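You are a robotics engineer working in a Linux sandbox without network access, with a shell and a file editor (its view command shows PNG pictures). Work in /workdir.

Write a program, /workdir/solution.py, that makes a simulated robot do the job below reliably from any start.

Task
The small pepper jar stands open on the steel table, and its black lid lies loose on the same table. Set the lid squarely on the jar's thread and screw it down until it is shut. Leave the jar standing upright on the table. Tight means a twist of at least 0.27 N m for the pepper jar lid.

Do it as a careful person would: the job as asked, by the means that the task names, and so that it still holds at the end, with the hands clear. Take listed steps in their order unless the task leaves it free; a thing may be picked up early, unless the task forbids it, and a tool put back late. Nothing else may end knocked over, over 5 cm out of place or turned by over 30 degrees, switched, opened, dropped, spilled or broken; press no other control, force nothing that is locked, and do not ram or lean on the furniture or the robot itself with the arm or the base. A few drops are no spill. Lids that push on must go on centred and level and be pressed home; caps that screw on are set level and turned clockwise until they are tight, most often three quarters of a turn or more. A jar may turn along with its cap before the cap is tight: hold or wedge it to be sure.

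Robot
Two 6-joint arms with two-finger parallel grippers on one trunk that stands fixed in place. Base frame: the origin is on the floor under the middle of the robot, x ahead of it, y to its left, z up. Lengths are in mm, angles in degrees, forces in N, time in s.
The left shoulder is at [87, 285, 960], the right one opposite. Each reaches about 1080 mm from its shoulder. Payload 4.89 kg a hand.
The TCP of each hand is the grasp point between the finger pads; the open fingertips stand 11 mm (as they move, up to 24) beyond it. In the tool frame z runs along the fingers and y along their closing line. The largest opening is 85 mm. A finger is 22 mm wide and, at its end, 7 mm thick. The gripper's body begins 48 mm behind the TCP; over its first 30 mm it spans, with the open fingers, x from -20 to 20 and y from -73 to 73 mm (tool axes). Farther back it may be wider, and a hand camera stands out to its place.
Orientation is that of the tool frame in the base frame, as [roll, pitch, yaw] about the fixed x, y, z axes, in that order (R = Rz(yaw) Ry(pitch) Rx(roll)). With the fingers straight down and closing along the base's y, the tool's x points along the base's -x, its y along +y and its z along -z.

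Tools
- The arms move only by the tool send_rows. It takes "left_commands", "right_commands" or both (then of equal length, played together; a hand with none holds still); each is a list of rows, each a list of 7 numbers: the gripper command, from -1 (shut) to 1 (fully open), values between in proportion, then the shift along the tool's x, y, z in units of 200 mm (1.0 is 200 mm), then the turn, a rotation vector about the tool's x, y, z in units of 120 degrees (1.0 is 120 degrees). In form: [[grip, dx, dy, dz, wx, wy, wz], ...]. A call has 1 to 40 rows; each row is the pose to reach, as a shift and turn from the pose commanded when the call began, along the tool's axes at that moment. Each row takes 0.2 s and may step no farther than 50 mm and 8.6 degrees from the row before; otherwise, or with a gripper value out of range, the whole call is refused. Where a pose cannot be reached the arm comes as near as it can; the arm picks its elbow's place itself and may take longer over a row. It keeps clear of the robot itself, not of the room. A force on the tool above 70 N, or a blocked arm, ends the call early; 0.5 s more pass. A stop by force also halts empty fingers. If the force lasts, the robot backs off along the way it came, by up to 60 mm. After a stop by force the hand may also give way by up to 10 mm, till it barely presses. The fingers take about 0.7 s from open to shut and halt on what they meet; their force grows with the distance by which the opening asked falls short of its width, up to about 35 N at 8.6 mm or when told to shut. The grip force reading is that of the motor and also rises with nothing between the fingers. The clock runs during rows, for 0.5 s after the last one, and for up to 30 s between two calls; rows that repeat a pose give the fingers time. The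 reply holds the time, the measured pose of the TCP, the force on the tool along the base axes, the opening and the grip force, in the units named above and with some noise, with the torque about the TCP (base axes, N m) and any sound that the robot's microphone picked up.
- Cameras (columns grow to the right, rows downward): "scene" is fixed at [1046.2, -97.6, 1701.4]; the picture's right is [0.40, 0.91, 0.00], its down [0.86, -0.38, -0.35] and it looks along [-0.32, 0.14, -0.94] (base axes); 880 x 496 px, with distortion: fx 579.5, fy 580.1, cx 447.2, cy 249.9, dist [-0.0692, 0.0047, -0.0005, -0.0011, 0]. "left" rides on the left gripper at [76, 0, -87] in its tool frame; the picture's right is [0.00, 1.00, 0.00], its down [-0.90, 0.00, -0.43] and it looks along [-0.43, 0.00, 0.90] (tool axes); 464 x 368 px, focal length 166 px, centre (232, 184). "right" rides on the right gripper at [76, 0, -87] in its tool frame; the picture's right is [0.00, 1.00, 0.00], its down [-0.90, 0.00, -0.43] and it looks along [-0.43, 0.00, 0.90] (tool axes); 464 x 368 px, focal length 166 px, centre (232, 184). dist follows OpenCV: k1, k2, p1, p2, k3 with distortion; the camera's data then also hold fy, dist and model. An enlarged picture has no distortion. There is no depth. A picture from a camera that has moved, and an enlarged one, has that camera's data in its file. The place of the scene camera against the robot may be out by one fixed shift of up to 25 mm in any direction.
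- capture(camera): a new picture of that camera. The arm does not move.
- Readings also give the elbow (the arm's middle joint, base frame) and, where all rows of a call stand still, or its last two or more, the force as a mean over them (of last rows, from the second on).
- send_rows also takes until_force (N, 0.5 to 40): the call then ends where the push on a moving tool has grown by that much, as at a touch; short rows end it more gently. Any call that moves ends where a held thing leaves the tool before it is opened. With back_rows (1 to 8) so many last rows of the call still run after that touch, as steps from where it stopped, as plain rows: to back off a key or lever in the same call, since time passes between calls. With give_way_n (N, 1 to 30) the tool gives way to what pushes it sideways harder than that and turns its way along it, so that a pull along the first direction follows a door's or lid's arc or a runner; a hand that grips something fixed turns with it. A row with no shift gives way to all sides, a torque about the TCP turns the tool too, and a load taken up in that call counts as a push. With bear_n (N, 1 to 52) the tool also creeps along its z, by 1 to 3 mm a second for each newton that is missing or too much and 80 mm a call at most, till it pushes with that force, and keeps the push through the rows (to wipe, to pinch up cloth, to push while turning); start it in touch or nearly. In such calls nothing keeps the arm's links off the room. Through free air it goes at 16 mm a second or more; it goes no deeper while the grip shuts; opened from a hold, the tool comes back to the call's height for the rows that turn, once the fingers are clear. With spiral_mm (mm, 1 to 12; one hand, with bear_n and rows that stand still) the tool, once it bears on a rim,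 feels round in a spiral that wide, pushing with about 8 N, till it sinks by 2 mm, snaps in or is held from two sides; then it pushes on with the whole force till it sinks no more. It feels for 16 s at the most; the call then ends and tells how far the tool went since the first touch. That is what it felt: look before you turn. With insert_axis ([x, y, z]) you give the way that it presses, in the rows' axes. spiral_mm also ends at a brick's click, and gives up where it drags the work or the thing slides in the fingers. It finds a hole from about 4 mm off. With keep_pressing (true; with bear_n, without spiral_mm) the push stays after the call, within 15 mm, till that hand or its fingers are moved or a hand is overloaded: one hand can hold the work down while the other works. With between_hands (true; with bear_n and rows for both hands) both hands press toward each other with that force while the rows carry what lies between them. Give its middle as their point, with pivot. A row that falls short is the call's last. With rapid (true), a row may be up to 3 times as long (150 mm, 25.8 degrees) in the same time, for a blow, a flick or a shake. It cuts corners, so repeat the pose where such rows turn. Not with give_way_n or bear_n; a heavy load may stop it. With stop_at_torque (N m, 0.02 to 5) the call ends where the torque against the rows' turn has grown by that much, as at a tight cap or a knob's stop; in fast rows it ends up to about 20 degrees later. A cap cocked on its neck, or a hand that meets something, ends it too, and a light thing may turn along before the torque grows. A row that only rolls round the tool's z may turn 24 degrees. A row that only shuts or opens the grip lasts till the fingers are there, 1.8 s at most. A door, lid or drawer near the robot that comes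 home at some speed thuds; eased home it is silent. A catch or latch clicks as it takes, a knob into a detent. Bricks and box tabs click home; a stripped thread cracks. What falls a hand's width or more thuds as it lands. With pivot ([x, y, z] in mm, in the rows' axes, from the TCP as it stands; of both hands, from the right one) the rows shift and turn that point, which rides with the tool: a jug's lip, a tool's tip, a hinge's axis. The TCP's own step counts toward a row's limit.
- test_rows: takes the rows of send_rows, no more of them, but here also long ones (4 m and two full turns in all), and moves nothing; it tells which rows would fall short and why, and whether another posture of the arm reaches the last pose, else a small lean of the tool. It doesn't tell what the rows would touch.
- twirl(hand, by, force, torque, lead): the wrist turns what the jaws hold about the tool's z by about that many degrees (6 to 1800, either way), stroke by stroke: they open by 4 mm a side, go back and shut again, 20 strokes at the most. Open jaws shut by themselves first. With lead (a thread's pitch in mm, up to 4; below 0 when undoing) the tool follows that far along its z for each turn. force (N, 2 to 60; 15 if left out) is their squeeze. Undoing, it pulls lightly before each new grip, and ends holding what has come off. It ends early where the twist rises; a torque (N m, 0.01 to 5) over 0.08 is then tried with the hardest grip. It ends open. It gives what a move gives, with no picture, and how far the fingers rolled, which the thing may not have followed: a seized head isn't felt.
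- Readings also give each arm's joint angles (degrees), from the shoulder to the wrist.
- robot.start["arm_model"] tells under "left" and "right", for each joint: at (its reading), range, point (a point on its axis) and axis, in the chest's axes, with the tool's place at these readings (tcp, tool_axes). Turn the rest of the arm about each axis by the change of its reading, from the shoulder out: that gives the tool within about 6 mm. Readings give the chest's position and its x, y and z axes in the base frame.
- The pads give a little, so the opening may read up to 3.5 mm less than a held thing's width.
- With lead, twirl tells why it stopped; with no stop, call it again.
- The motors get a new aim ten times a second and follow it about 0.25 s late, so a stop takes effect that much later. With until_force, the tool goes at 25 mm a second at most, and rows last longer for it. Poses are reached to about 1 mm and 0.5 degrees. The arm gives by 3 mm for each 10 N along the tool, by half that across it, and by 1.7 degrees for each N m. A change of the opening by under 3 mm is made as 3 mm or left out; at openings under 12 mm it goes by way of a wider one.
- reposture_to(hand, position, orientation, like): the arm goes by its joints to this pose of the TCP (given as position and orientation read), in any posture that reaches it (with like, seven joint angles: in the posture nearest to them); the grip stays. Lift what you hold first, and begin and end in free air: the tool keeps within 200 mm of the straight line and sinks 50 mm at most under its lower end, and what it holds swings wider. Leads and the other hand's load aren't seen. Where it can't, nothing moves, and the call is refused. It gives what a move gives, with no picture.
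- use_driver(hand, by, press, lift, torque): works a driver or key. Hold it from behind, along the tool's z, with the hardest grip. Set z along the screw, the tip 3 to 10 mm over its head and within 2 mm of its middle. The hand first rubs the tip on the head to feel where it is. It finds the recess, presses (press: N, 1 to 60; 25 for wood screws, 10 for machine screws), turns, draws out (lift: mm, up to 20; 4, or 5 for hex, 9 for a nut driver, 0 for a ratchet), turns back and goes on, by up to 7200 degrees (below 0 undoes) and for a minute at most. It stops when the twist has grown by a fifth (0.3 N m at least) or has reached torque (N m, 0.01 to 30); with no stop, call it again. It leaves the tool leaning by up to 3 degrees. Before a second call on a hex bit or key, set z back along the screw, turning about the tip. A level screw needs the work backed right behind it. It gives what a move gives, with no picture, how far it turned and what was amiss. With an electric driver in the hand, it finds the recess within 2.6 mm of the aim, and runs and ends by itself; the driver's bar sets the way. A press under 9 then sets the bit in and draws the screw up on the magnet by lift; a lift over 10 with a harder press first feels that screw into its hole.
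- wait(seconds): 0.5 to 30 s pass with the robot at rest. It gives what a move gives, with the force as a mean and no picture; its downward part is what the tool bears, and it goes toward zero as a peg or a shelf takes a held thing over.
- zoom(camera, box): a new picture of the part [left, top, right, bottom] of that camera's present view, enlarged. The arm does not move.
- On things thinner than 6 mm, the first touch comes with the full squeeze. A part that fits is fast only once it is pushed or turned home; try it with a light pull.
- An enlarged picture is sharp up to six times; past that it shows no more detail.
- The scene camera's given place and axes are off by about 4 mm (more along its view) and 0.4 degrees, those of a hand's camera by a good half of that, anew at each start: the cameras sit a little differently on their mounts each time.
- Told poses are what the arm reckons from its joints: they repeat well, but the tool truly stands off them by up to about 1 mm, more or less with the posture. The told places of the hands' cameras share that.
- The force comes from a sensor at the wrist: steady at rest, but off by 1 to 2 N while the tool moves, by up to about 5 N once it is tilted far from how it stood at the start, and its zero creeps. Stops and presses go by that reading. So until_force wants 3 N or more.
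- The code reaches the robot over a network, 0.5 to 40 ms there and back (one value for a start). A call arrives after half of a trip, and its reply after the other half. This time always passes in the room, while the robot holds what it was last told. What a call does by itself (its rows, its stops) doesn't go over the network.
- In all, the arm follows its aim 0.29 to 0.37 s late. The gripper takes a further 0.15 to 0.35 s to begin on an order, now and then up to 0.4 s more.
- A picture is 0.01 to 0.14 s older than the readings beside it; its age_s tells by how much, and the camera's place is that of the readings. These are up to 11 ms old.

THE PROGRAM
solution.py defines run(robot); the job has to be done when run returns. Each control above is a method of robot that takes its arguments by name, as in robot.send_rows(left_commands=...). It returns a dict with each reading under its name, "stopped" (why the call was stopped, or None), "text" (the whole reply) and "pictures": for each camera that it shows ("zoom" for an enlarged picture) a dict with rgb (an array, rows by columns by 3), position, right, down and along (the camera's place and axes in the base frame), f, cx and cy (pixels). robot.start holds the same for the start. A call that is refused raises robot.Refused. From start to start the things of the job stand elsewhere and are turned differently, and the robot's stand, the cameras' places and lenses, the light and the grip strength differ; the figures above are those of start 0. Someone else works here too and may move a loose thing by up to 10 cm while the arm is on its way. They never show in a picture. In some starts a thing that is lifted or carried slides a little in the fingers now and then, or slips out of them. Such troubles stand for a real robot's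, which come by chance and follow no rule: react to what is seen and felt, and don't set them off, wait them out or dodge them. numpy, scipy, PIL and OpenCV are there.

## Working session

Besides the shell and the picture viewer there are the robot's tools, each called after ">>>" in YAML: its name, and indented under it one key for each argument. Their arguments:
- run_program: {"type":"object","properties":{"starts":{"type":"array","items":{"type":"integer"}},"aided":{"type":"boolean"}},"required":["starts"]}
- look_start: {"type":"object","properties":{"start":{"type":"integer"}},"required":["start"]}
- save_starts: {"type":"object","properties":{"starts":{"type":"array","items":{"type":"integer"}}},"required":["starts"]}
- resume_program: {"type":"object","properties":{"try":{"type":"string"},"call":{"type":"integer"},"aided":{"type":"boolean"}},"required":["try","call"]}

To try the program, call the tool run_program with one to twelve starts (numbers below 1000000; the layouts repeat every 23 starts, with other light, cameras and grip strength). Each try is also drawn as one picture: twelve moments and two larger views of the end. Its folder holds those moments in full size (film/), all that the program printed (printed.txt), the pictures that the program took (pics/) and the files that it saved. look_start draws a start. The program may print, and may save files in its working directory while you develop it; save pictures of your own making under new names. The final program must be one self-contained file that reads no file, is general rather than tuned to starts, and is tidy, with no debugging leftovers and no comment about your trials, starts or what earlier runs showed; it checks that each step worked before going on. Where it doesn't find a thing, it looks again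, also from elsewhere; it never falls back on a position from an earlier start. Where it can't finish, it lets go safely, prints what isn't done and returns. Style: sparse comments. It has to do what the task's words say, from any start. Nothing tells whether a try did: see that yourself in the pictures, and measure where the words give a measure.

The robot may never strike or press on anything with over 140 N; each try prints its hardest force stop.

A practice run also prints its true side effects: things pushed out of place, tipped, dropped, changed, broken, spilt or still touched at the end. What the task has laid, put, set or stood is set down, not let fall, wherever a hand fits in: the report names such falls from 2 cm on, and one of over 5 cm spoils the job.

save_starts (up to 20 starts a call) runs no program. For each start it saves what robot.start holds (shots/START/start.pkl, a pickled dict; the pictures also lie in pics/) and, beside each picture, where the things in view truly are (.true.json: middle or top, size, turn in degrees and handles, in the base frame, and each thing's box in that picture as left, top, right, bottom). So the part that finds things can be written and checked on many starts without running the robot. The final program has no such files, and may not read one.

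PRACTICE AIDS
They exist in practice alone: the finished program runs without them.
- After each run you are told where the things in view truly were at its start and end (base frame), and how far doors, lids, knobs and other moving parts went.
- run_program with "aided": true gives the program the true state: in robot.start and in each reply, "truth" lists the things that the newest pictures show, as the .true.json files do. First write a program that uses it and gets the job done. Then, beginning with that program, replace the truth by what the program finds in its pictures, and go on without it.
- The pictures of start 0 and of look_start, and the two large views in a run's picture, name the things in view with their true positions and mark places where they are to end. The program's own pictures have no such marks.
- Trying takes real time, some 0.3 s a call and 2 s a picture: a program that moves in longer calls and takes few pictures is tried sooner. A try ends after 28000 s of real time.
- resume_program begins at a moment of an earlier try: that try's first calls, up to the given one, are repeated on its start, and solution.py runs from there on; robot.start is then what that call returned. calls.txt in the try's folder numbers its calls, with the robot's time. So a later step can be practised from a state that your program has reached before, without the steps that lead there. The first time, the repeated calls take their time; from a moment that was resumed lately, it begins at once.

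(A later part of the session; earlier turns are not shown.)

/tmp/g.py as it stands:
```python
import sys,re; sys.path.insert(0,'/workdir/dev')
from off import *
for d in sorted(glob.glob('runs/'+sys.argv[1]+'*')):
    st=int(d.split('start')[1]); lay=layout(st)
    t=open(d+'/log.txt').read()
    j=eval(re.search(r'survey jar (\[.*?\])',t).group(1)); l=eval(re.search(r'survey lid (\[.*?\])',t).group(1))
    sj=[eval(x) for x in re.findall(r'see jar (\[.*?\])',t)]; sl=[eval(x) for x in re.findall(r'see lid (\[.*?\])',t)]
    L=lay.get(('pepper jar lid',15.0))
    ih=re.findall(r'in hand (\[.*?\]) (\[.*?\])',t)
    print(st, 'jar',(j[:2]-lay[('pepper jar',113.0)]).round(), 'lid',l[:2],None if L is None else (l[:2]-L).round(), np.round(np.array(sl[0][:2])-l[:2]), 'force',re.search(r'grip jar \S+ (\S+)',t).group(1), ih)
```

```bash
cd /workdir && python3 /tmp/g.py 015 | cut -c1-75; grep -v "screw\|bottle" runs/015_start230/log.txt | head -24 | cut -c1-120; grep -h "\] down\|\] carried" runs/01[45]*/log.txt | awk '{printf "%s %s| ", $3,$6}'; echo; grep -h "put lid" runs/01[45]*/log.txt | awk '{printf "%s ", $7}'
```

```text
230 jar [-10.   1.] lid [990.0, -115.0] [-10.   5.] [ 9. -6.] force 33.5 [(
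231 jar [0. 0.] lid [945.0, -70.0] [-5.  0.] [ 6. -0.] force 26.4 [('[0.15,
232 jar [-3. -3.] lid [945.0, -120.0] [-5.  0.] [ 5. -1.] force 35.8 [('[-0
233 jar [-1.  2.] lid [1000.0, -70.0] None [-1. -1.] force 35.3 [('[-1.07, 
234 jar [3. 3.] lid [950.0, -120.0] [0. 0.] [-2. -1.] force 38.7 [('[-0.05,
235 jar [6. 0.] lid [900.0, -65.0] [0. 5.] [-0. -6.] force 43.3 [('[0.17, -
236 jar [ 5. -3.] lid [900.0, -70.0] [0. 0.] [-0.  1.] force 42.9 [('[0.2, 
240 jar [1. 4.] lid [900.0, -115.0] [0. 5.] [-2. -5.] force 36.5 [('[0.04, 
247 jar [6. 3.] lid [905.0, -20.0] None [-6.  1.] force 30.5 [('[-0.16, -0.
248 jar [0. 2.] lid [900.0, -120.0] [0. 0.] [-1.  1.] force 32.5 [('[-0.42,
249 jar [0. 3.] lid [1000.0, -120.0] None [ 1. -0.] force 19.9 [('[0.63, -0
252 jar [ 5. -2.] lid [1005.0, -120.0] None [-5.  1.] force 33.3 [('[-1.52,
[10s p8] survey jar [1020.0, 170.0, 720.0] 0.66 
[10s p8] survey lid [990.0, -115.0, 720.0] 0.90 next 0.61 
[10s p8] edges [(-721, 0.93), (399, 0.54)]
[10s p8] plan left [([1020.0, 170.0], 20), ([905.0, 125.0], 8), ([790.0, 80.0], -5)]
[30s p9] see jar [1038.59, 171.54, 714.66] 0.97 1.00 
[32s p9] plan left [([1039.0, 172.0], 11), ([924.0, 106.0], 2), ([810.0, 40.0], -7)]
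[34s p10] see jar [1038.92, 170.22, 714.65] 0.98 1.00 
[37s p11] see jar [1038.02, 169.69, 715.48] 0.98 1.00 
[39s p12] see jar [1036.47, 169.35, 715.72] 0.98 1.00 
[41s p13] see jar [1035.83, 169.4, 715.56] 0.97 1.00 
[45s p13] grip jar 51.2 33.5 [3.8, 3.3, -4.6] 
[53s p13] carried [804.7, 41.2, 782.4] 51.2 
[55s p13] down [805.0, 40.4, 776.4] 
[57s p14] see jar [810.5, 39.05, 715.71] 0.98 1.00 
[62s p14] grip jar 51.2 33.6 [3.1, 2.9, -3.8] 
[72s p15] neck [803.95, 37.06, 721.26] 0.74 0.90 
[76s p16] neck [804.4, 40.97, 720.83] 0.74 0.90 
[76s p16] axis [804.34, 38.99, 720.0] bias [-1.8, -0.81, 1.05]
[76s p17] mouth 0.35 ring [5.88, -1.19, -3.77] 1.00
[81s p18] see lid [999.45, -121.09, 718.05] 0.84 0.83 
[84s p19] see lid [999.23, -120.9, 719.18] 0.90 0.95 
[90s p19] pinch 18.14 24 [994.3, -122.4, 746.2] 43.6 33.4 
[96s p19] put lid [904.5, -162.1, 746.0] 43.6 
[104s p20] see lid [908.61, -160.73, 720.84] 0.87 0.86 
carried 782.2]| down 776.3]| carried 781.7]| down 776.6]| carried 783.1]| down 783.1]| carried 782.0]| down 775.9]| carried 781.6]| down 776.2]| carried 781.9]| down 776.1]| carried 781.8]| down 775.2]| carried 782.1]| down 776.0]| carried 783.1]| down 783.1]| carried 781.5]| down 776.2]| carried 781.5]| down 776.1]| carried 782.4]| down 776.4]| carried 782.4]| down 776.4]| carried 781.5]| down 775.9]| carried 782.1]| down 776.5]| carried 781.9]| down 776.9]| carried 782.0]| down 776.5]| carried 782.0]| down 776.1]| carried 781.7]| down 776.4]| carried 782.4]| down 776.4]| carried 781.9]| down 776.1]| carried 782.7]| down 775.5]| carried 782.0]| down 775.9]| carried 782.2]| down 776.1]| 
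745.3] 745.2] 746.3] 746.2] 745.5] 746.3] 746.6] 746.4] 745.4] 746.4] 746.2] 745.5] 746.0] 745.1] 745.5] 746.8] 745.3] 744.8] 746.0] 745.5] 745.6] 745.9] 
```

```bash
cd /workdir; wc -l dev/main.py; sed -n 1,380p dev/main.py
```

```text
1078 dev/main.py
"""Screw the black lid onto the pepper jar: one hand holds the jar from the side, the other caps it."""
from contextlib import suppress

import cv2
import numpy as np
from scipy.ndimage import maximum_filter1d
from scipy.optimize import least_squares
from scipy.spatial.transform import Rotation

UP = np.array([0.0, 0.0, 1.0])
TABLE_Z = 720.0

# Sizes in mm; heights are counted from a thing's foot.
JAR_WIDTH, JAR_HEIGHT, RING_HEIGHT = 51.0, 113.0, 96.5
LID_WIDTH, LID_HEIGHT = 44.0, 15.0
HOVER, SEATED, SHUT = 127.0, 104.5, 101.5
HOLD_HEIGHT, HOLD_LEAN = 56.0, 86.0
FINGERTIP = 21.5
PINCH = FINGERTIP + 2.0

# Twists in N m. Tight is 0.27; the rest is margin for the torque sensor's noise.
TWIST_BINDS, TWIST_ENOUGH, TWIST_AIM = 0.2, 0.35, 0.43


class Trouble(Exception):
    """The job cannot go on."""


class Slipped(Exception):
    """A held thing has left the fingers."""


# ---------------------------------------------------------------- geometry

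def norm(v):
    return float(np.linalg.norm(v))


def unit(v):
    return np.asarray(v, float) / norm(v)


def cross(a, b):
    return np.array([a[1] * b[2] - a[2] * b[1], a[2] * b[0] - a[0] * b[2], a[0] * b[1] - a[1] * b[0]])


def flat(v):
    return np.array([v[0], v[1], 0.0])


def on_table(v):
    return flat(v) + TABLE_Z * UP


def turn(axis, degrees):
    return cv2.Rodrigues(unit(axis) * np.radians(degrees))[0]


def rotvec(R):
    return Rotation.from_matrix(R).as_rotvec(degrees=True)


def angle_about(axis, a, b):
    return np.degrees(np.arctan2(axis @ cross(a, b), a @ b - (a @ axis) * (b @ axis)))


def bearing(v):
    return np.degrees(np.arctan2(v[1], v[0]))


def tilt(axis):
    return np.degrees(np.arccos(np.clip(axis[2], -1, 1)))


def tool_axes(heading, lean, roll=0.0):
    """Fingers leaning from straight down toward a heading; at roll 0 the camera trails them."""
    return turn(UP, heading) @ turn([0, 1, 0], 180.0 - lean) @ turn(UP, roll)


def between(a, b, step, swing):
    """Poses evenly spaced from a (left out) to b."""
    (p0, R0), (p1, R1) = a, b
    w = np.radians(rotvec(R0.T @ R1))
    count = int(max(norm(p1 - p0) / step, np.degrees(norm(w)) / swing)) + 1
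    return [(p0 + (p1 - p0) * k / count, R0 @ cv2.Rodrigues(w * k / count)[0]) for k in range(1, count + 1)]


def beads(a, b, radius):
    """Spheres (x, y, z, radius) that fill a rod."""
    count = int(norm(b - a) / (0.7 * radius)) + 2
    return np.column_stack([np.linspace(a, b, count), np.full(count, radius)])


def separation(spheres, others):
    if not len(spheres) or not len(others):
        return np.inf
    distance = np.linalg.norm(spheres[:, None, :3] - others[None, :, :3], axis=2)
    return float((distance - spheres[:, None, 3] - others[None, :, 3]).min())


def grid(low, high, step):
    x, y = np.meshgrid(np.arange(low[0], high[0] + 1e-6, step), np.arange(low[1], high[1] + 1e-6, step))
    return np.stack([x, y, np.full_like(x, TABLE_Z)], -1).reshape(-1, 3)


def jar_spheres(foot):
    return beads(foot + 20 * UP, foot + 92 * UP, 28)


def lid_spheres(foot):
    rim = [foot + turn(UP, a) @ [15, 0, 7] for a in range(0, 360, 45)]
    return np.array([[*p, 9] for p in rim + [foot + 7 * UP]])


def bottle_spheres(foot):
    return np.vstack([beads(foot + 20 * UP, foot + 200 * UP, 63), beads(foot + 230 * UP, foot + 255 * UP, 54),
                      beads(foot + 290 * UP, foot + 320 * UP, 34)])


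class Kinematics:
    """Closed-form kinematics of one arm, set up from the robot's own model."""

    JOINTS = [0, 1, 3, 4, 5, 6]

    def __init__(self, start, side):
        model, chest = start["arm_model"][side], np.array(start["chest position"])
        self.q0 = np.array(model["at"])[self.JOINTS]
        self.limits = np.array(model["range"])[self.JOINTS]
        self.axes = np.array([unit(model["axis"][j]) for j in self.JOINTS])
        self.R0 = Rotation.from_matrix(np.array(model["tool_axes"]).T).as_matrix()
        points, n = np.array(model["point"])[self.JOINTS] + chest, self.axes[1]
        self.base = points[0]
        self.link = (points[5] - points[4]) @ self.axes[4]
        wrist = points[4] + self.link * self.axes[4]
        self.tool_length = norm(model["tcp"] + chest - wrist)
        self.offset = (wrist - self.base) @ n
        self.upper, self.fore = [v - n * (v @ n) for v in (points[2] - points[1], points[3] - points[2])]
        self.wrist_sense = np.sign(self.axes[4] @ cross(n, self.R0[:, 2]) * self.q0[4])
        self.roll_sense = np.sign(self.axes[5] @ self.R0[:, 2])

    def solve(self, p, R, flipped):
        """Joint angles and link spheres for a tool pose with the elbow up, or None out of reach."""
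        z = R[:, 2]
        wrist = p - self.tool_length * z
        out = flat(wrist - self.base)
        if norm(out) < 1.6 * abs(self.offset):
            return None
        u = turn(UP, -np.degrees(np.arcsin(self.offset / norm(out)))) @ unit(out)
        n = cross(UP, u)
        if norm(cross(n, z)) < 0.3:
            return None
        a5 = unit(cross(n, z)) * self.wrist_sense * (-1 if flipped else 1)
        knuckle = wrist - self.link * a5
        x, h = (knuckle - self.base) @ u, knuckle[2] - self.base[2]
        span, l1, l2 = np.hypot(x, h), norm(self.upper), norm(self.fore)
        if span >= l1 + l2:
            return None
        rise = np.arctan2(h, x) + np.arccos(np.clip((span ** 2 + l1 ** 2 - l2 ** 2) / (2 * span * l1), -1, 1))
        upper = l1 * (u * np.cos(rise) + UP * np.sin(rise))
        fore = x * u + h * UP - upper
        pairs = [(self.axes[1], n), (self.upper, upper), (self.fore, fore), (self.axes[4], a5),
                 (self.R0[:, 2], z), (self.R0[:, 0], R[:, 0])]
        q, M = self.q0.copy(), np.eye(3)
        for j, (was, now) in enumerate(pairs):
            change = angle_about(self.axes[j], was, M.T @ now)
            q[j] += change
            M = M @ turn(self.axes[j], change)
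        middle = self.limits.mean(1)
        q = middle + (q - middle + 180) % 360 - 180
        inward, elbow = n * np.sign(self.offset), self.base + upper
        links = [beads(self.base + 138 * inward, elbow + 138 * inward, 62), beads(elbow, elbow + fore, 48),
                 beads(elbow + fore - 25 * inward, knuckle, 46), beads(knuckle - 25 * np.sign(self.link) * a5, wrist, 44),
                 beads(wrist - 25 * z, p - 90 * z, 40)]
        return q, np.vstack(links)


# ---------------------------------------------------------------- vision

class View:
    """One undistorted picture with its camera."""

    def __init__(self, picture):
        self.origin = np.array(picture["position"], float)
        self.axes = np.array([picture[k] for k in ("right", "down", "along")], float)
        self.f = float(picture["f"])
        self.centre = np.array([picture["cx"], picture["cy"]], float) - 0.5
        self.rgb = picture["rgb"]  #DBG
        self.shade = np.log(picture["rgb"].astype(np.float32).mean(2) + 12)
        self.smooth = cv2.GaussianBlur(self.shade, (0, 0), 1.2)
        self.slopes = {}

    def project(self, points):
        local = (points - self.origin) @ self.axes.T
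        return local[..., :2] / np.maximum(local[..., 2:], 1.0) * self.f + self.centre, local[..., 2]

    def scale(self, point):
        return self.f / max(float(self.project(point)[1]), 1.0)

    def slope(self, blur, floor=0.08):
        """Brightness gradient, softly normalised so that all edges above the floor count alike."""
        if blur not in self.slopes:
            smooth = cv2.GaussianBlur(self.shade, (0, 0), blur)
            g = np.dstack([cv2.Sobel(smooth, cv2.CV_32F, dx, 1 - dx) for dx in (1, 0)]) * (blur * 2.5 / 8)
            self.slopes[blur] = g / np.sqrt((g ** 2).sum(2, keepdims=True) + floor ** 2)
        return self.slopes[blur]

    def covered(self, spheres):
        mask = np.zeros(self.shade.shape, np.uint8)
        circle = np.array([[np.cos(a), np.sin(a)] for a in np.linspace(0, 2 * np.pi, 12, endpoint=False)])
        for *centre, radius in spheres:
            ray = centre - self.origin
            if ray @ self.axes[2] > radius:
                across = unit(cross(ray, self.axes[0]))
                rim = self.project(centre + radius * circle @ [across, unit(cross(ray, across))])[0]
                cv2.fillConvexPoly(mask, np.clip(rim, -5000, 5000).astype(np.int32), 1)
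        return mask > 0


def sample(image, uv):
    points = uv.reshape(-1, 2).astype(np.float32)
    padded = np.resize(points, (-(-len(points) // 1024), 1024, 2))
    values = cv2.remap(image, padded, None, cv2.INTER_LINEAR, borderValue=(np.nan,) * 4)
    return values.reshape(-1, *image.shape[2:])[:len(points)].reshape(*uv.shape[:-1], *image.shape[2:])


def stitch(left, right):
    a, b = left["rgb"].astype(np.float32), right["rgb"].astype(np.float32)
    seam_a, seam_b = a[:, -1].mean(1), b[:, 0].mean(1)
    usable = (seam_a < 235) & (seam_b < 235)
    gain = np.median((seam_a[usable] + 1) / (seam_b[usable] + 1)) if usable.any() else 1.0
    return dict(left, rgb=np.minimum(np.hstack([a, b * gain]), 250 * min(gain, 1)))


# An outline has one row per sample: radius, height, bearing from the camera's side, flank (+-1, or 0 on
# a circle), sense of travel, half thickness of a rounded edge, and whether the inside must be the darker.

def arc(radius, height, start, end, count, tube=0.0, dark=1):
    return [(radius, height, np.radians(a), 0, np.sign(end - start), tube, dark)
            for a in np.linspace(start, end, count)]


def flanks(radius, low, high, count, dark=1):
    return [(radius, h, 0, side, 1, 0, dark) for side in (1, -1) for h in np.linspace(low, high, count)]


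PEPPER = flanks(23.2, 14, 56, 8) + arc(23.2, 61.5, 110, 250, 6)
JAR = np.array(PEPPER + arc(20.5, RING_HEIGHT, 0, 324, 10, 1.6) + arc(20.5, RING_HEIGHT, 324, 0, 10, 1.6))
RING_FRONT = np.array(arc(21.7, RING_HEIGHT, -85, 85, 50, 0.6))
JAR_CLOSE = np.vstack([PEPPER, RING_FRONT[::2]])
NECK = np.array(arc(21.7, RING_HEIGHT, 0, 355, 72, 0.6, 0) + arc(19.3, JAR_HEIGHT - 1, 0, 350, 36, 0, 0))
LID = np.array(arc(22, 14.5, 95, 265, 14) + flanks(22, 3, 12, 3) + arc(22, 0, -70, 70, 5))
LID_HELD = np.array(arc(21, 14, 80, 280, 44, 1, 0) + arc(22, 0, -75, 75, 30, 0, 0))
LID_CLOSE = np.vstack([LID_HELD, arc(21.5, 14.7, -70, 70, 20, 0, 0)])
BOTTLE = np.array(flanks(58, 30, 165, 12, 0) + arc(52, 3, -70, 70, 8, 0, 0))


def outline(view, shape, foot, axis=UP, least=0.0):
    """Pixels on the outline of a round thing at foot, and their normals toward the outside."""
    radius, height, angle, flank, sense, tube, _ = shape.T
    toward = view.origin - foot
    toward = toward - (toward @ axis)[..., None] * axis
    distance = np.linalg.norm(toward, axis=-1, keepdims=True) + 1e-6
    e = (toward / distance)[..., None, :]
    t = np.cross(axis, e)
    angle = angle + flank * np.arccos(np.minimum(radius / distance, 1))
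    cos, sin = np.cos(angle)[..., None], np.sin(angle)[..., None]
    points = foot[..., None, :] + radius[:, None] * (cos * e + sin * t) + height[:, None] * axis
    tangent = np.where(flank[:, None] == 0, cos * t - sin * e, flank[:, None] * axis) * sense[:, None]
    uv, depth = view.project(points)
    step = view.project(points + 0.5 * tangent)[0] - uv
    normal = np.stack([-step[..., 1], step[..., 0]], -1) / (np.linalg.norm(step, axis=-1, keepdims=True) + 1e-9)
    width = np.where(tube > 0, np.maximum(tube * view.f / np.maximum(depth, 1), least), 0)
    return uv + normal * width[..., None], normal


def match(views, shape, feet, blur, hidden=(), axis=UP):
    """How well the visible edges follow the outline at each foot: 0 for not at all, 1 for fully."""
    total, seen = np.zeros(len(feet)), np.zeros(len(feet))
    for view in views:
        slope = np.where(view.covered(hidden)[..., None], np.float32(np.nan), view.slope(blur))
        for part in np.array_split(np.arange(len(feet)), 1 + len(feet) // 2000):
            uv, normal = outline(view, shape, feet[part], axis, 1.2 * blur)
            g = sample(slope, uv)
            across = (g * normal).sum(-1)
            agree = np.where(shape[:, 6] > 0, across, 2 * across ** 2 - (g ** 2).sum(-1))
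            total[part] += np.nansum(agree, -1)
            seen[part] += np.isfinite(agree).sum(-1)
    return total / np.maximum(seen, 0.7 * len(shape) * len(views))


def fit(view, shape, foot, axis, tilts):
    """Pull the outline onto the nearest edges. Gives the foot, the axis and the share of samples that fit."""
    scale = view.scale(foot + shape[:, 1].mean() * axis)
    tilts = np.reshape(tilts, (-1, 3))

    def pose(x):
        return foot + x[:3], unit(axis + x[3:] @ tilts / 22)

    def misses(x):
        return ((outline(view, shape, *pose(x))[0] - target) * normal).sum(1)

    x = np.zeros(3 + len(tilts))
    for span in (1.4, 0.9, 0.6, 0.5):
        pixels = max(span * scale, 2.0)
        uv, normal = outline(view, shape, *pose(x))
        offsets = np.arange(-pixels - 0.5, pixels + 0.51, 0.25)
        profile = sample(view.smooth, uv[:, None] + offsets[:, None] * normal[:, None])
        profile = np.nan_to_num(np.gradient(profile, axis=1)) * 12
        profile = np.where(shape[:, 6:] > 0, profile, np.abs(profile))
        best = (profile * np.exp(-0.5 * (offsets / pixels) ** 2)).argmax(1)
        weight = np.clip(profile[np.arange(len(best)), best] / 0.15, 0, 1)
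        target = uv + offsets[best, None] * normal
        x = least_squares(lambda x: np.append(weight * misses(x), 0.02 * x), x, loss="cauchy", f_scale=pixels / 4).x
    return *pose(x), float(np.mean((np.abs(misses(x)) < max(0.25 * scale, 1.0)) & (weight > 0.3)))


def locate(view, shape, guess, radius, rise, axis=UP, tilts=()):
    """The best fit of an outline within radius beside a guess and within rise above or below it."""
    scale = view.scale(guess + shape[:, 1].mean() * axis)
    blur = round(max(1.3, 0.7 * scale), 1)
    across, up = [np.arange(-span, span + 0.01, 1.3 * blur / scale) for span in (radius, rise)]
    feet = guess + np.stack(np.meshgrid(across, across, up), -1).reshape(-1, 3)
    scores = match([view], shape[::2], feet, blur, axis=axis)
    view.score = float(scores.max())  #DBG
    fits = []
    for _ in range(6):
        peak = feet[scores.argmax()]
        fits.append(fit(view, shape, peak, axis, tilts))
        scores[np.linalg.norm(feet - peak, axis=1) < 3] = -1
    return max(fits, key=lambda found: found[2])


def table_edge(views, things, outward):
    """The long straight edge beyond the things in about this direction: (normal, offset, score)."""
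    middle, best = np.mean(things, 0), (None, None, 0.0)
    for heading in np.arange(outward - 15, outward + 15.1, 0.5):
        n = turn(UP, heading)[:, 0]
        t = cross(UP, n)
        depths = max((p - middle) @ n for p in things) + np.arange(10, 600, 2.0)
        points = middle + depths[:, None, None] * n + np.linspace(-220, 220, 45)[:, None] * t
        score = 0
        for view in views:
            uv = view.project(points)[0]
            step = view.project(points + t)[0] - uv
            g = np.nan_to_num(sample(view.slope(1.3), uv))
            along = (g * step).sum(-1) / (np.linalg.norm(step, axis=-1) + 1e-9)
            score = score + maximum_filter1d(((g ** 2).sum(-1) - 2 * along ** 2).mean(1), 5) / len(views)
        if score.max() > best[2]:
            best = n, middle @ n + depths[score.argmax()], float(score.max())
    return best


# ---------------------------------------------------------------- one arm

class Hand:
    def __init__(self, robot, state, side):
        self.robot, self.state, self.side = robot, state, side
        self.sign = 1 if side == "left" else -1
        self.kin = Kinematics(robot.start, side)
        self.opening, self.load = 85.0, None
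        self.bias = np.zeros(3)
        picture = robot.start["pictures"][side]
        self.lens = picture["f"], np.array([picture["cx"], picture["cy"]]), np.array(picture["rgb"].shape[1::-1])
        self.mount = self.R.T @ (picture["position"] - self.p)
        self.gaze = np.array([picture[k] for k in ("right", "down", "along")]) @ self.R

    def read(self, name):
        return np.array(self.state[f"{self.side}_{name}"], float)

    @property
    def p(self):
        return self.read("position")

    @property
    def R(self):
        return Rotation.from_euler("xyz", self.read("orientation"), degrees=True).as_matrix()

    @property
    def q(self):
        return self.read("joint angles")[Kinematics.JOINTS]
```

```bash
cd /workdir; sed -n 380,760p dev/main.py
```

```text
        return self.read("joint angles")[Kinematics.JOINTS]

    @property
    def flipped(self):
        return self.q[4] < 0

    @property
    def roll(self):
        """The last joint, counted clockwise as seen along the fingers."""
        return self.q[5] * self.kin.roll_sense

    def spans(self, width):
        return abs(self.read("finger_gap") - width + 1) < 3.5

    def call(self, name, **arguments):
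        reply = getattr(self.robot, name)(**arguments)
        self.state.update(reply)
        return reply

    def send(self, steps, **options):
        """Play (shift, turn) steps given in mm and degrees along the tool's axes; gives why it stopped."""
        grip = self.opening / 42.5 - 1
        rows = [[float(v) for v in (grip, *(shift / 200), *(w / 120))] for shift, w in steps]
        stopped = self.call("send_rows", **{self.side + "_commands": rows}, **options)["stopped"]
        if stopped and not options: dbg(self, 'STOP', self.side, stopped, self.p)  #DBG
        if self.load and not self.spans(self.load):
            dbg(self, 'SLIPPED', self.side, stopped, self.p, self.read('finger_gap'), truth(self, 'pepper jar lid'), truth(self, 'pepper jar'))  #DBG
            self.load = None
            raise Slipped()
        return stopped

    def move(self, p, R=None, step=30.0, **options):
        R = self.R if R is None else R
        while True:
            p0, R0 = self.p, self.R
            poses = between((p0, R0), (p, R), step, 7.0)
            part = poses[:38 if norm(rotvec(R0.T @ R)) < 150 else 18]
            steps = [(R0.T @ (q - p0), rotvec(R0.T @ Q)) for q, Q in part]
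            stopped = self.send(steps + steps[-1:] * 2, **options)
            if stopped or len(part) == len(poses) or norm(self.p - part[-1][0]) > 10:
                return stopped

    def settle(self, p, R):
        for _ in range(4):
            if norm(self.p - p) < 0.6 and norm(rotvec(self.R.T @ R)) < 0.6:
                break
            self.move(p, R, 10.0)

    def spin(self, angle, step=18.0, sink=0.0, **options):
        count = int(np.ceil(abs(angle) / step)) or 1
        steps = [(sink * UP * k / count, angle * UP * k / count) for k in range(1, count + 1)]
        return self.send(steps + steps[-1:] * 2, **options)

    def spin_to(self, roll):
        for _ in range(3):
            if abs(roll - self.roll) > 3:
                self.spin(np.clip(roll - self.roll, -170, 170))

    def rest(self, rows=3, **options):
        return self.send([(np.zeros(3), np.zeros(3))] * rows, **options)

    def jaws(self, opening):
        self.opening, self.load = opening, None
        self.rest()

    def grip(self, width):
        self.jaws(0)
        self.load = width if self.spans(width) else None
        return self.load is not None

    def upright(self):
        return tool_axes(bearing(-self.R[:, 0]), 0)

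    def zoom(self, box):
        picture = dict(self.call("zoom", camera=self.side, box=[int(v) for v in box])["pictures"]["zoom"])
        self.state['npic'] = self.state.get('npic', 0) + 1  #DBG
        picture["position"] = self.p + self.R @ (self.mount + self.bias)
        return picture

    def look(self, point, span):
        """An enlarged view of about span mm around a point."""
        f, centre, size = self.lens
        local = self.gaze @ (self.R.T @ (point - self.p) - self.mount)
        depth = max(local[2], 30.0)
        half = size / 2 * np.clip(span * f / depth / size[1], 1 / 6, 1)
        middle = np.clip(local[:2] / depth * f + centre, half, size - half)
        return View(self.zoom(np.round([*(middle - half), *(middle + half)])))

    def panorama(self):
        """The part of the picture that lies beyond the fingers, at twice the size."""
        width, height = self.lens[2]
        top = height // 15
        return View(stitch(*[self.zoom([x, top, x + width // 2, top + height // 2]) for x in (0, width // 2)]))

    def gripper(self, p, R):
        gap = max(self.opening, self.read("finger_gap")) / 2
        parts = [np.array([[82, 0, -100, 30]]), beads(np.array([0, -gap - 6, -62]), np.array([0, gap + 6, -62]), 26)]
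        for side in (1, -1):
            parts.append(beads(np.array([0, side * (gap + 14), -36]), np.array([0, side * (gap + 4), 6]), 14))
        local = np.vstack(parts)
        return np.column_stack([p + local[:, :3] @ R.T, local[:, 3]])

    def spheres(self):
        solved = self.kin.solve(self.p, self.R, self.flipped)
        return np.vstack([self.gripper(self.p, self.R)] + ([solved[1]] if solved else []))

    def clearance(self, poses, obstacles, flipped=None, bend=12.0):
        """Least room around the arm along these poses; -inf if its joints cannot follow them."""
        room, last = np.inf, None
        for p, R in poses:
            solved = self.kin.solve(p, R, self.flipped if flipped is None else flipped)
            if solved is None:
                return -np.inf
            q, links = solved
            inside = (q > self.kin.limits[:, 0] + 2).all() and (q < self.kin.limits[:, 1] - 2).all()
            if not inside or q[2] < bend or (last is not None and np.abs(q - last).max() > 90):
                return -np.inf
            if (links[:, 2] - links[:, 3]).min() < TABLE_Z + 10 or (p - self.kin.tool_length * R[:, 2])[0] < 230:
                return -np.inf
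            room, last = min(room, separation(np.vstack([links, self.gripper(p, R)]), obstacles)), q
        return room


def path(waypoints, step=30.0):
    poses = [waypoints[0]]
    for a, b in zip(waypoints, waypoints[1:]):
        poses += between(a, b, step, 15.0)
    return poses


def hold_pose(foot, heading, back=0.0, up=0.0):
    R = tool_axes(heading, HOLD_LEAN, 180)
    return foot + (HOLD_HEIGHT + up) * UP - (back + 5) * unit(flat(R[:, 2])), R


def pinch_pose(foot, heading, lean, up=0.0):
    R, slant = tool_axes(heading, lean), np.sin(np.radians(lean))
    tip = foot + turn(UP, heading) @ [8 * slant, 0, PINCH - FINGERTIP + 11 * slant + up]
    return tip - FINGERTIP * R[:, 2], R


# ---------------------------------------------------------------- the job

class Job:
    # Places to survey the table from, for the hand on the left; the other hand's are mirrored.
    LOOKOUTS = [((520, 190, 1170), -5), ((450, 330, 1140), -20), ((540, 60, 1110), 0), ((600, 260, 1230), -15)]

    def __init__(self, robot):
        self.state = dict(robot.start)
        self.holder, self.capper = Hand(robot, self.state, "left"), Hand(robot, self.state, "right")
        self.jar = self.lid = None
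        self.bottles, self.edges = [], []
        self.turned = self.twist = 0.0

    def other(self, hand):
        return self.capper if hand is self.holder else self.holder

    def obstacles(self, hand=None, jar=True, lid=True):
        parts = [np.zeros((0, 4))] + [bottle_spheres(b) for b in self.bottles]
        if hand is not None:
            parts.append(self.other(hand).spheres())
        if jar and self.jar is not None:
            parts.append(jar_spheres(self.jar))
        if lid and self.lid is not None and not self.capper.load:
            parts.append(lid_spheres(self.lid))
        return np.vstack(parts)

    def margin(self, points):
        return np.min([offset - points @ normal for normal, offset in self.edges], axis=0)

    def travel(self, hand, p, R):
        """Go to a pose through free air by the first route with room to spare."""
        here, goal = (hand.p, hand.R), (p, R)
        obstacles = self.obstacles(hand)
        wanted = min(25.0, *(hand.clearance([pose], obstacles, bend=0) - 2 for pose in (here, goal)))
        top = max(here[0][2], p[2])
        routes = [[goal]]
        for z in (top, top + 70, top + 160):
            routes.append([(flat(here[0]) + z * UP, here[1]), (flat(p) + z * UP, R), goal])
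        for z in (top + 70, max(top, 1120.0)):
            home = np.array([520.0, 190.0 * hand.sign, z])
            routes += [[(home, R), goal], [(here[0] - 70 * here[1][:, 2], here[1]), (home, R), goal]]
        best, best_room = None, 0.0
        for route in routes:
            room = hand.clearance(path([here] + route)[1:], obstacles, bend=6)
            if room > best_room:
                best, best_room = route, room
            if best_room >= max(wanted, 1.0):
                break
        if best is None:
            raise Trouble(f"the {hand.side} hand has no clear way")
        if best is not routes[0] or best_room < 20: dbg(self, 'route', hand.side, [r is best for r in routes].index(True), best_room, p)  #DBG
        for pose in best:
            if norm(pose[0] - hand.p) > 1 or pose is goal:
                hand.move(*pose)
            if norm(hand.p - pose[0]) > 12:
                raise Trouble(f"the {hand.side} hand was stopped on its way")

    def reposture(self, hand, flipped):
        """High up and near the body, turn the wrist over: flipped for level holds with the camera on top."""
        if hand.flipped == flipped:
            return
        p = np.array([520.0, 190.0 * hand.sign, 1170.0])
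        axes = {True: tool_axes(0, HOLD_LEAN, 180), False: tool_axes(0, 35)}
        self.travel(hand, p, axes[not flipped])
        like = np.insert(hand.kin.solve(p, axes[flipped], flipped)[0], 2, 0.0)
        angles = Rotation.from_matrix(axes[flipped]).as_euler("xyz", degrees=True)
        hand.call("reposture_to", hand=hand.side, position=p.tolist(), orientation=angles.tolist(), like=like.tolist())
        if hand.flipped != flipped:
            raise Trouble(f"the {hand.side} wrist did not turn over")

    # -------- finding things

    def lookout(self, hand, index):
        (x, y, z), heading = self.LOOKOUTS[index]
        if abs(hand.roll) > 100:
            hand.spin_to(0)
        self.travel(hand, np.array([x, y * hand.sign, z], float), tool_axes(heading * hand.sign, 35))

    def survey(self):
        """Find whatever is not in a hand, from more and more places if need be."""
        hands = [h for h in (self.holder, self.capper) if not h.flipped]
        views = []
        for left, right in ((0, 0), (1, 2), (2, 1), (3, 3)):
            order = hands if left < 2 else hands[::-1]
            for hand in order:
                self.lookout(hand, left if hand.sign > 0 else right)
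            views += [hand.panorama() for hand in hands]
            for k, v in enumerate(views[-len(hands):]): keep(self, 'survey', v)  #DBG
            if left > 0 and self.find_things(views):
                return True
        return False

    def find_things(self, views):
        feet = grid((500, -500), (1350, 850), 5.0)
        if self.edges:
            feet = feet[self.margin(feet) > 0]
        hidden = np.vstack([np.zeros((0, 4))] + [h.spheres() for h in (self.holder, self.capper) if h.flipped])
        if not self.holder.load:
            scores = match(views, JAR, feet, 1.3, hidden)
            dbg(self, 'survey jar', feet[scores.argmax()], scores.max(), truth(self, 'pepper jar'))  #DBG
            self.jar = feet[scores.argmax()] if scores.max() > 0.38 else None
            if self.jar is None:
                return False
        pepper = beads(self.jar + 5 * UP, self.jar + 58 * UP, 27)
        scores = match(views, LID, feet, 1.3, np.vstack([hidden, pepper]))
        scores[np.linalg.norm(feet - self.jar, axis=1) < 40] = 0
        dbg(self, 'survey lid', feet[scores.argmax()], scores.max(), 'next', scores[np.linalg.norm(feet - feet[scores.argmax()], axis=1) > 40].max(), truth(self, 'pepper jar lid'))  #DBG
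        self.lid = feet[scores.argmax()] if scores.max() > 0.5 else None
        if self.lid is None:
            return False
        if not self.edges:
            edges = [table_edge(views, [self.jar, self.lid], outward) for outward in (180, 90 * self.capper.sign)]
            dbg(self, 'edges', [(round(e[1]), round(e[2], 2)) for e in edges])  #DBG
            if edges[0][2] < 0.5 or edges[1][2] < 0.3:
                return False
            self.edges = [edge[:2] for edge in edges]
            self.find_bottles(views, feet[self.margin(feet) > 30])
        return True

    def find_bottles(self, views, feet):
        scores = match(views, BOTTLE, feet, 1.5)
        for thing in (self.jar, self.lid):
            scores[np.linalg.norm(feet - thing, axis=1) < 75] = 0
        while scores.max() > 0.35:
            self.bottles.append(feet[scores.argmax()])
            dbg(self, 'bottle', self.bottles[-1], scores.max())  #DBG
            scores[np.linalg.norm(feet - self.bottles[-1], axis=1) < 110] = 0
        dbg(self, 'no bottle', feet[scores.argmax()], scores.max())  #DBG

    def search_near(self, hand, shape, guess, least):
        """One wide picture from where the hand is, for a thing that has left its place."""
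        view = hand.look(guess, 1e4)
        keep(self, 'wide', view, guess=guess)  #DBG
        feet = grid(guess - 150, guess + 150, 2.5)
        hidden = [hand.gripper(hand.p, hand.R), self.other(hand).spheres()]
        if shape is LID:
            hidden.append(jar_spheres(self.jar))
        scores = match([view], shape, feet, 1.5, np.vstack(hidden)) * (self.margin(feet) > 5)
        dbg(self, 'search near', feet[scores.argmax()], scores.max())  #DBG
        return feet[scores.argmax()] if scores.max() > least else None

    def see_jar(self, hand):
        view = hand.look(self.jar + 62 * UP, 150)
        foot, _, share = locate(view, JAR_CLOSE, self.jar, 16, 9)
        keep(self, 'jar', view, guess=self.jar, found=foot)  #DBG
        dbg(self, 'see jar', foot, view.score, share, truth(self, 'pepper jar'))  #DBG
        return on_table(foot) if share > 0.65 else None

    def see_lid(self, hand):
        view = hand.look(self.lid + 8 * UP, 85)
        foot, _, share = locate(view, LID_CLOSE, self.lid, 16, 6)
        keep(self, 'lid', view, guess=self.lid, found=foot)  #DBG
        dbg(self, 'see lid', foot, view.score, share, truth(self, 'pepper jar lid'))  #DBG
        return on_table(foot) if share > 0.55 else None

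    # -------- the jar

    def spots(self, near, jar):
        """Places well inside the table where the capping hand can work upright, the nearest first."""
        spots = grid((550, -300), (1000, 300), 20.0)
        spots = np.vstack([near, spots[np.argsort(np.linalg.norm(spots - near, axis=1))]])
        spots = spots[self.margin(spots) > (60 if jar else 45)]
        for spot in spots:
            pose = spot + (JAR_HEIGHT + 45 if jar else 80) * UP, tool_axes(bearing(spot - self.capper.kin.base), 0)
            crowded = any(norm(spot - bottle) < 220 for bottle in self.bottles)
            if not crowded and self.capper.clearance([pose], [], False, bend=28) > 0:
                yield spot

    def plan_hold(self, hand):
        """A heading to take the jar with, and the way to carry it to where both hands can work on it."""
        loose = self.obstacles(jar=False)
        tall = self.obstacles(jar=False, lid=False)
        radial = bearing(self.jar - hand.kin.base)
        options = []
        for heading in radial + hand.sign * np.arange(-25, 66, 5):
            approach = path([hold_pose(self.jar, heading, *step) for step in ((170, 70), (105, 0), (0, 0))], 40)
            room = hand.clearance(approach, tall, True, bend=9)
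            if room > 4 and hand.clearance(approach, loose, True, bend=9) > 0:
                stretched = hand.clearance(approach[-1:], [], True, bend=20) < 0
                options.append((min(room, 60) - 15 * stretched - 0.2 * abs(heading - radial), heading))
        for _, heading in sorted(options, reverse=True)[:6]:
            for spot in self.spots(self.jar, True):
                if spot[1] * self.holder.sign < -20 or norm(spot - self.lid) < 170:
                    continue
                last = bearing(spot - hand.kin.base) + 20 * hand.sign
                side = cross(UP, unit(spot - self.jar + [1e-6, 0, 0]))
                for detour in (0, 70, -70):
                    legs = [(self.jar, heading), ((self.jar + spot) / 2 + detour * side, (heading + last) / 2),
                            (spot, last)]
                    track = np.vstack([beads(a[0], b[0], 27) for a, b in zip(legs, legs[1:])])
                    if self.margin(legs[1][0]) < min(40, self.margin(self.jar)):
                        continue
                    if separation(track, loose) < min(15, separation(track[:1], loose) - 1):
                        continue
                    poses = path([hold_pose(*leg) for leg in legs], 40)
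                    if hand.clearance(poses, tall, True, bend=9) > min(30, hand.clearance(poses[:1], tall, True, 9) - 3):
                        return legs
        return None

    def take_jar(self, hand, heading):
        """Close in on the jar, looking at each step; False if it is not where it was."""
        for back, up in ((170, 70), (105, 0), (55, 0), (0, 0)):
            if up:
                self.travel(hand, *hold_pose(self.jar, heading, back, up))
            else:
                hand.move(*hold_pose(self.jar, heading, back, up), step=18)
            seen = self.see_jar(hand)
            if seen is None or norm(seen - self.jar) > (14 if up else 7):
                hand.move(*hold_pose(self.jar, heading, 170, 70 * (back > 100)), step=18)
                self.jar = seen if seen is not None else self.search_near(hand, JAR, self.jar, 0.45)
                return False
            self.jar = seen
        return self.grip_jar(hand, heading)

    def grip_jar(self, hand, heading):
        hand.settle(*hold_pose(self.jar, heading))
        held = hand.grip(JAR_WIDTH)
        dbg(self, 'grip jar', hand.read('finger_gap'), hand.read('grasp_force'), hand.read('ft_force'), truth(self, 'pepper jar'))  #DBG
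        if not held:
            self.leave_jar(hand)
        return held

    def leave_jar(self, hand):
        hand.jaws(85)
        hand.move(hand.p - 110 * unit(flat(hand.R[:, 2])), step=15)

    def put_jar(self, hand):
        self.jar = on_table(hand.p + 5 * unit(flat(hand.R[:, 2])))
        if hand.load:
            hand.move(*hold_pose(self.jar, bearing(hand.R[:, 2]), up=-4), step=1.5, until_force=3.5)
        dbg(self, 'down', hand.p, truth(self, 'pepper jar'))  #DBG
        hand.jaws(72)

    def carry_jar(self, hand, legs):
        """Carry the jar just above the table, set it down, and let it stand before gripping it anew."""
        with suppress(Slipped):
            hand.move(*hold_pose(self.jar, legs[0][1], up=6), step=3)
            for foot, heading in legs[1:]:
                if hand.move(*hold_pose(foot, heading, up=6), step=12):
                    break
```

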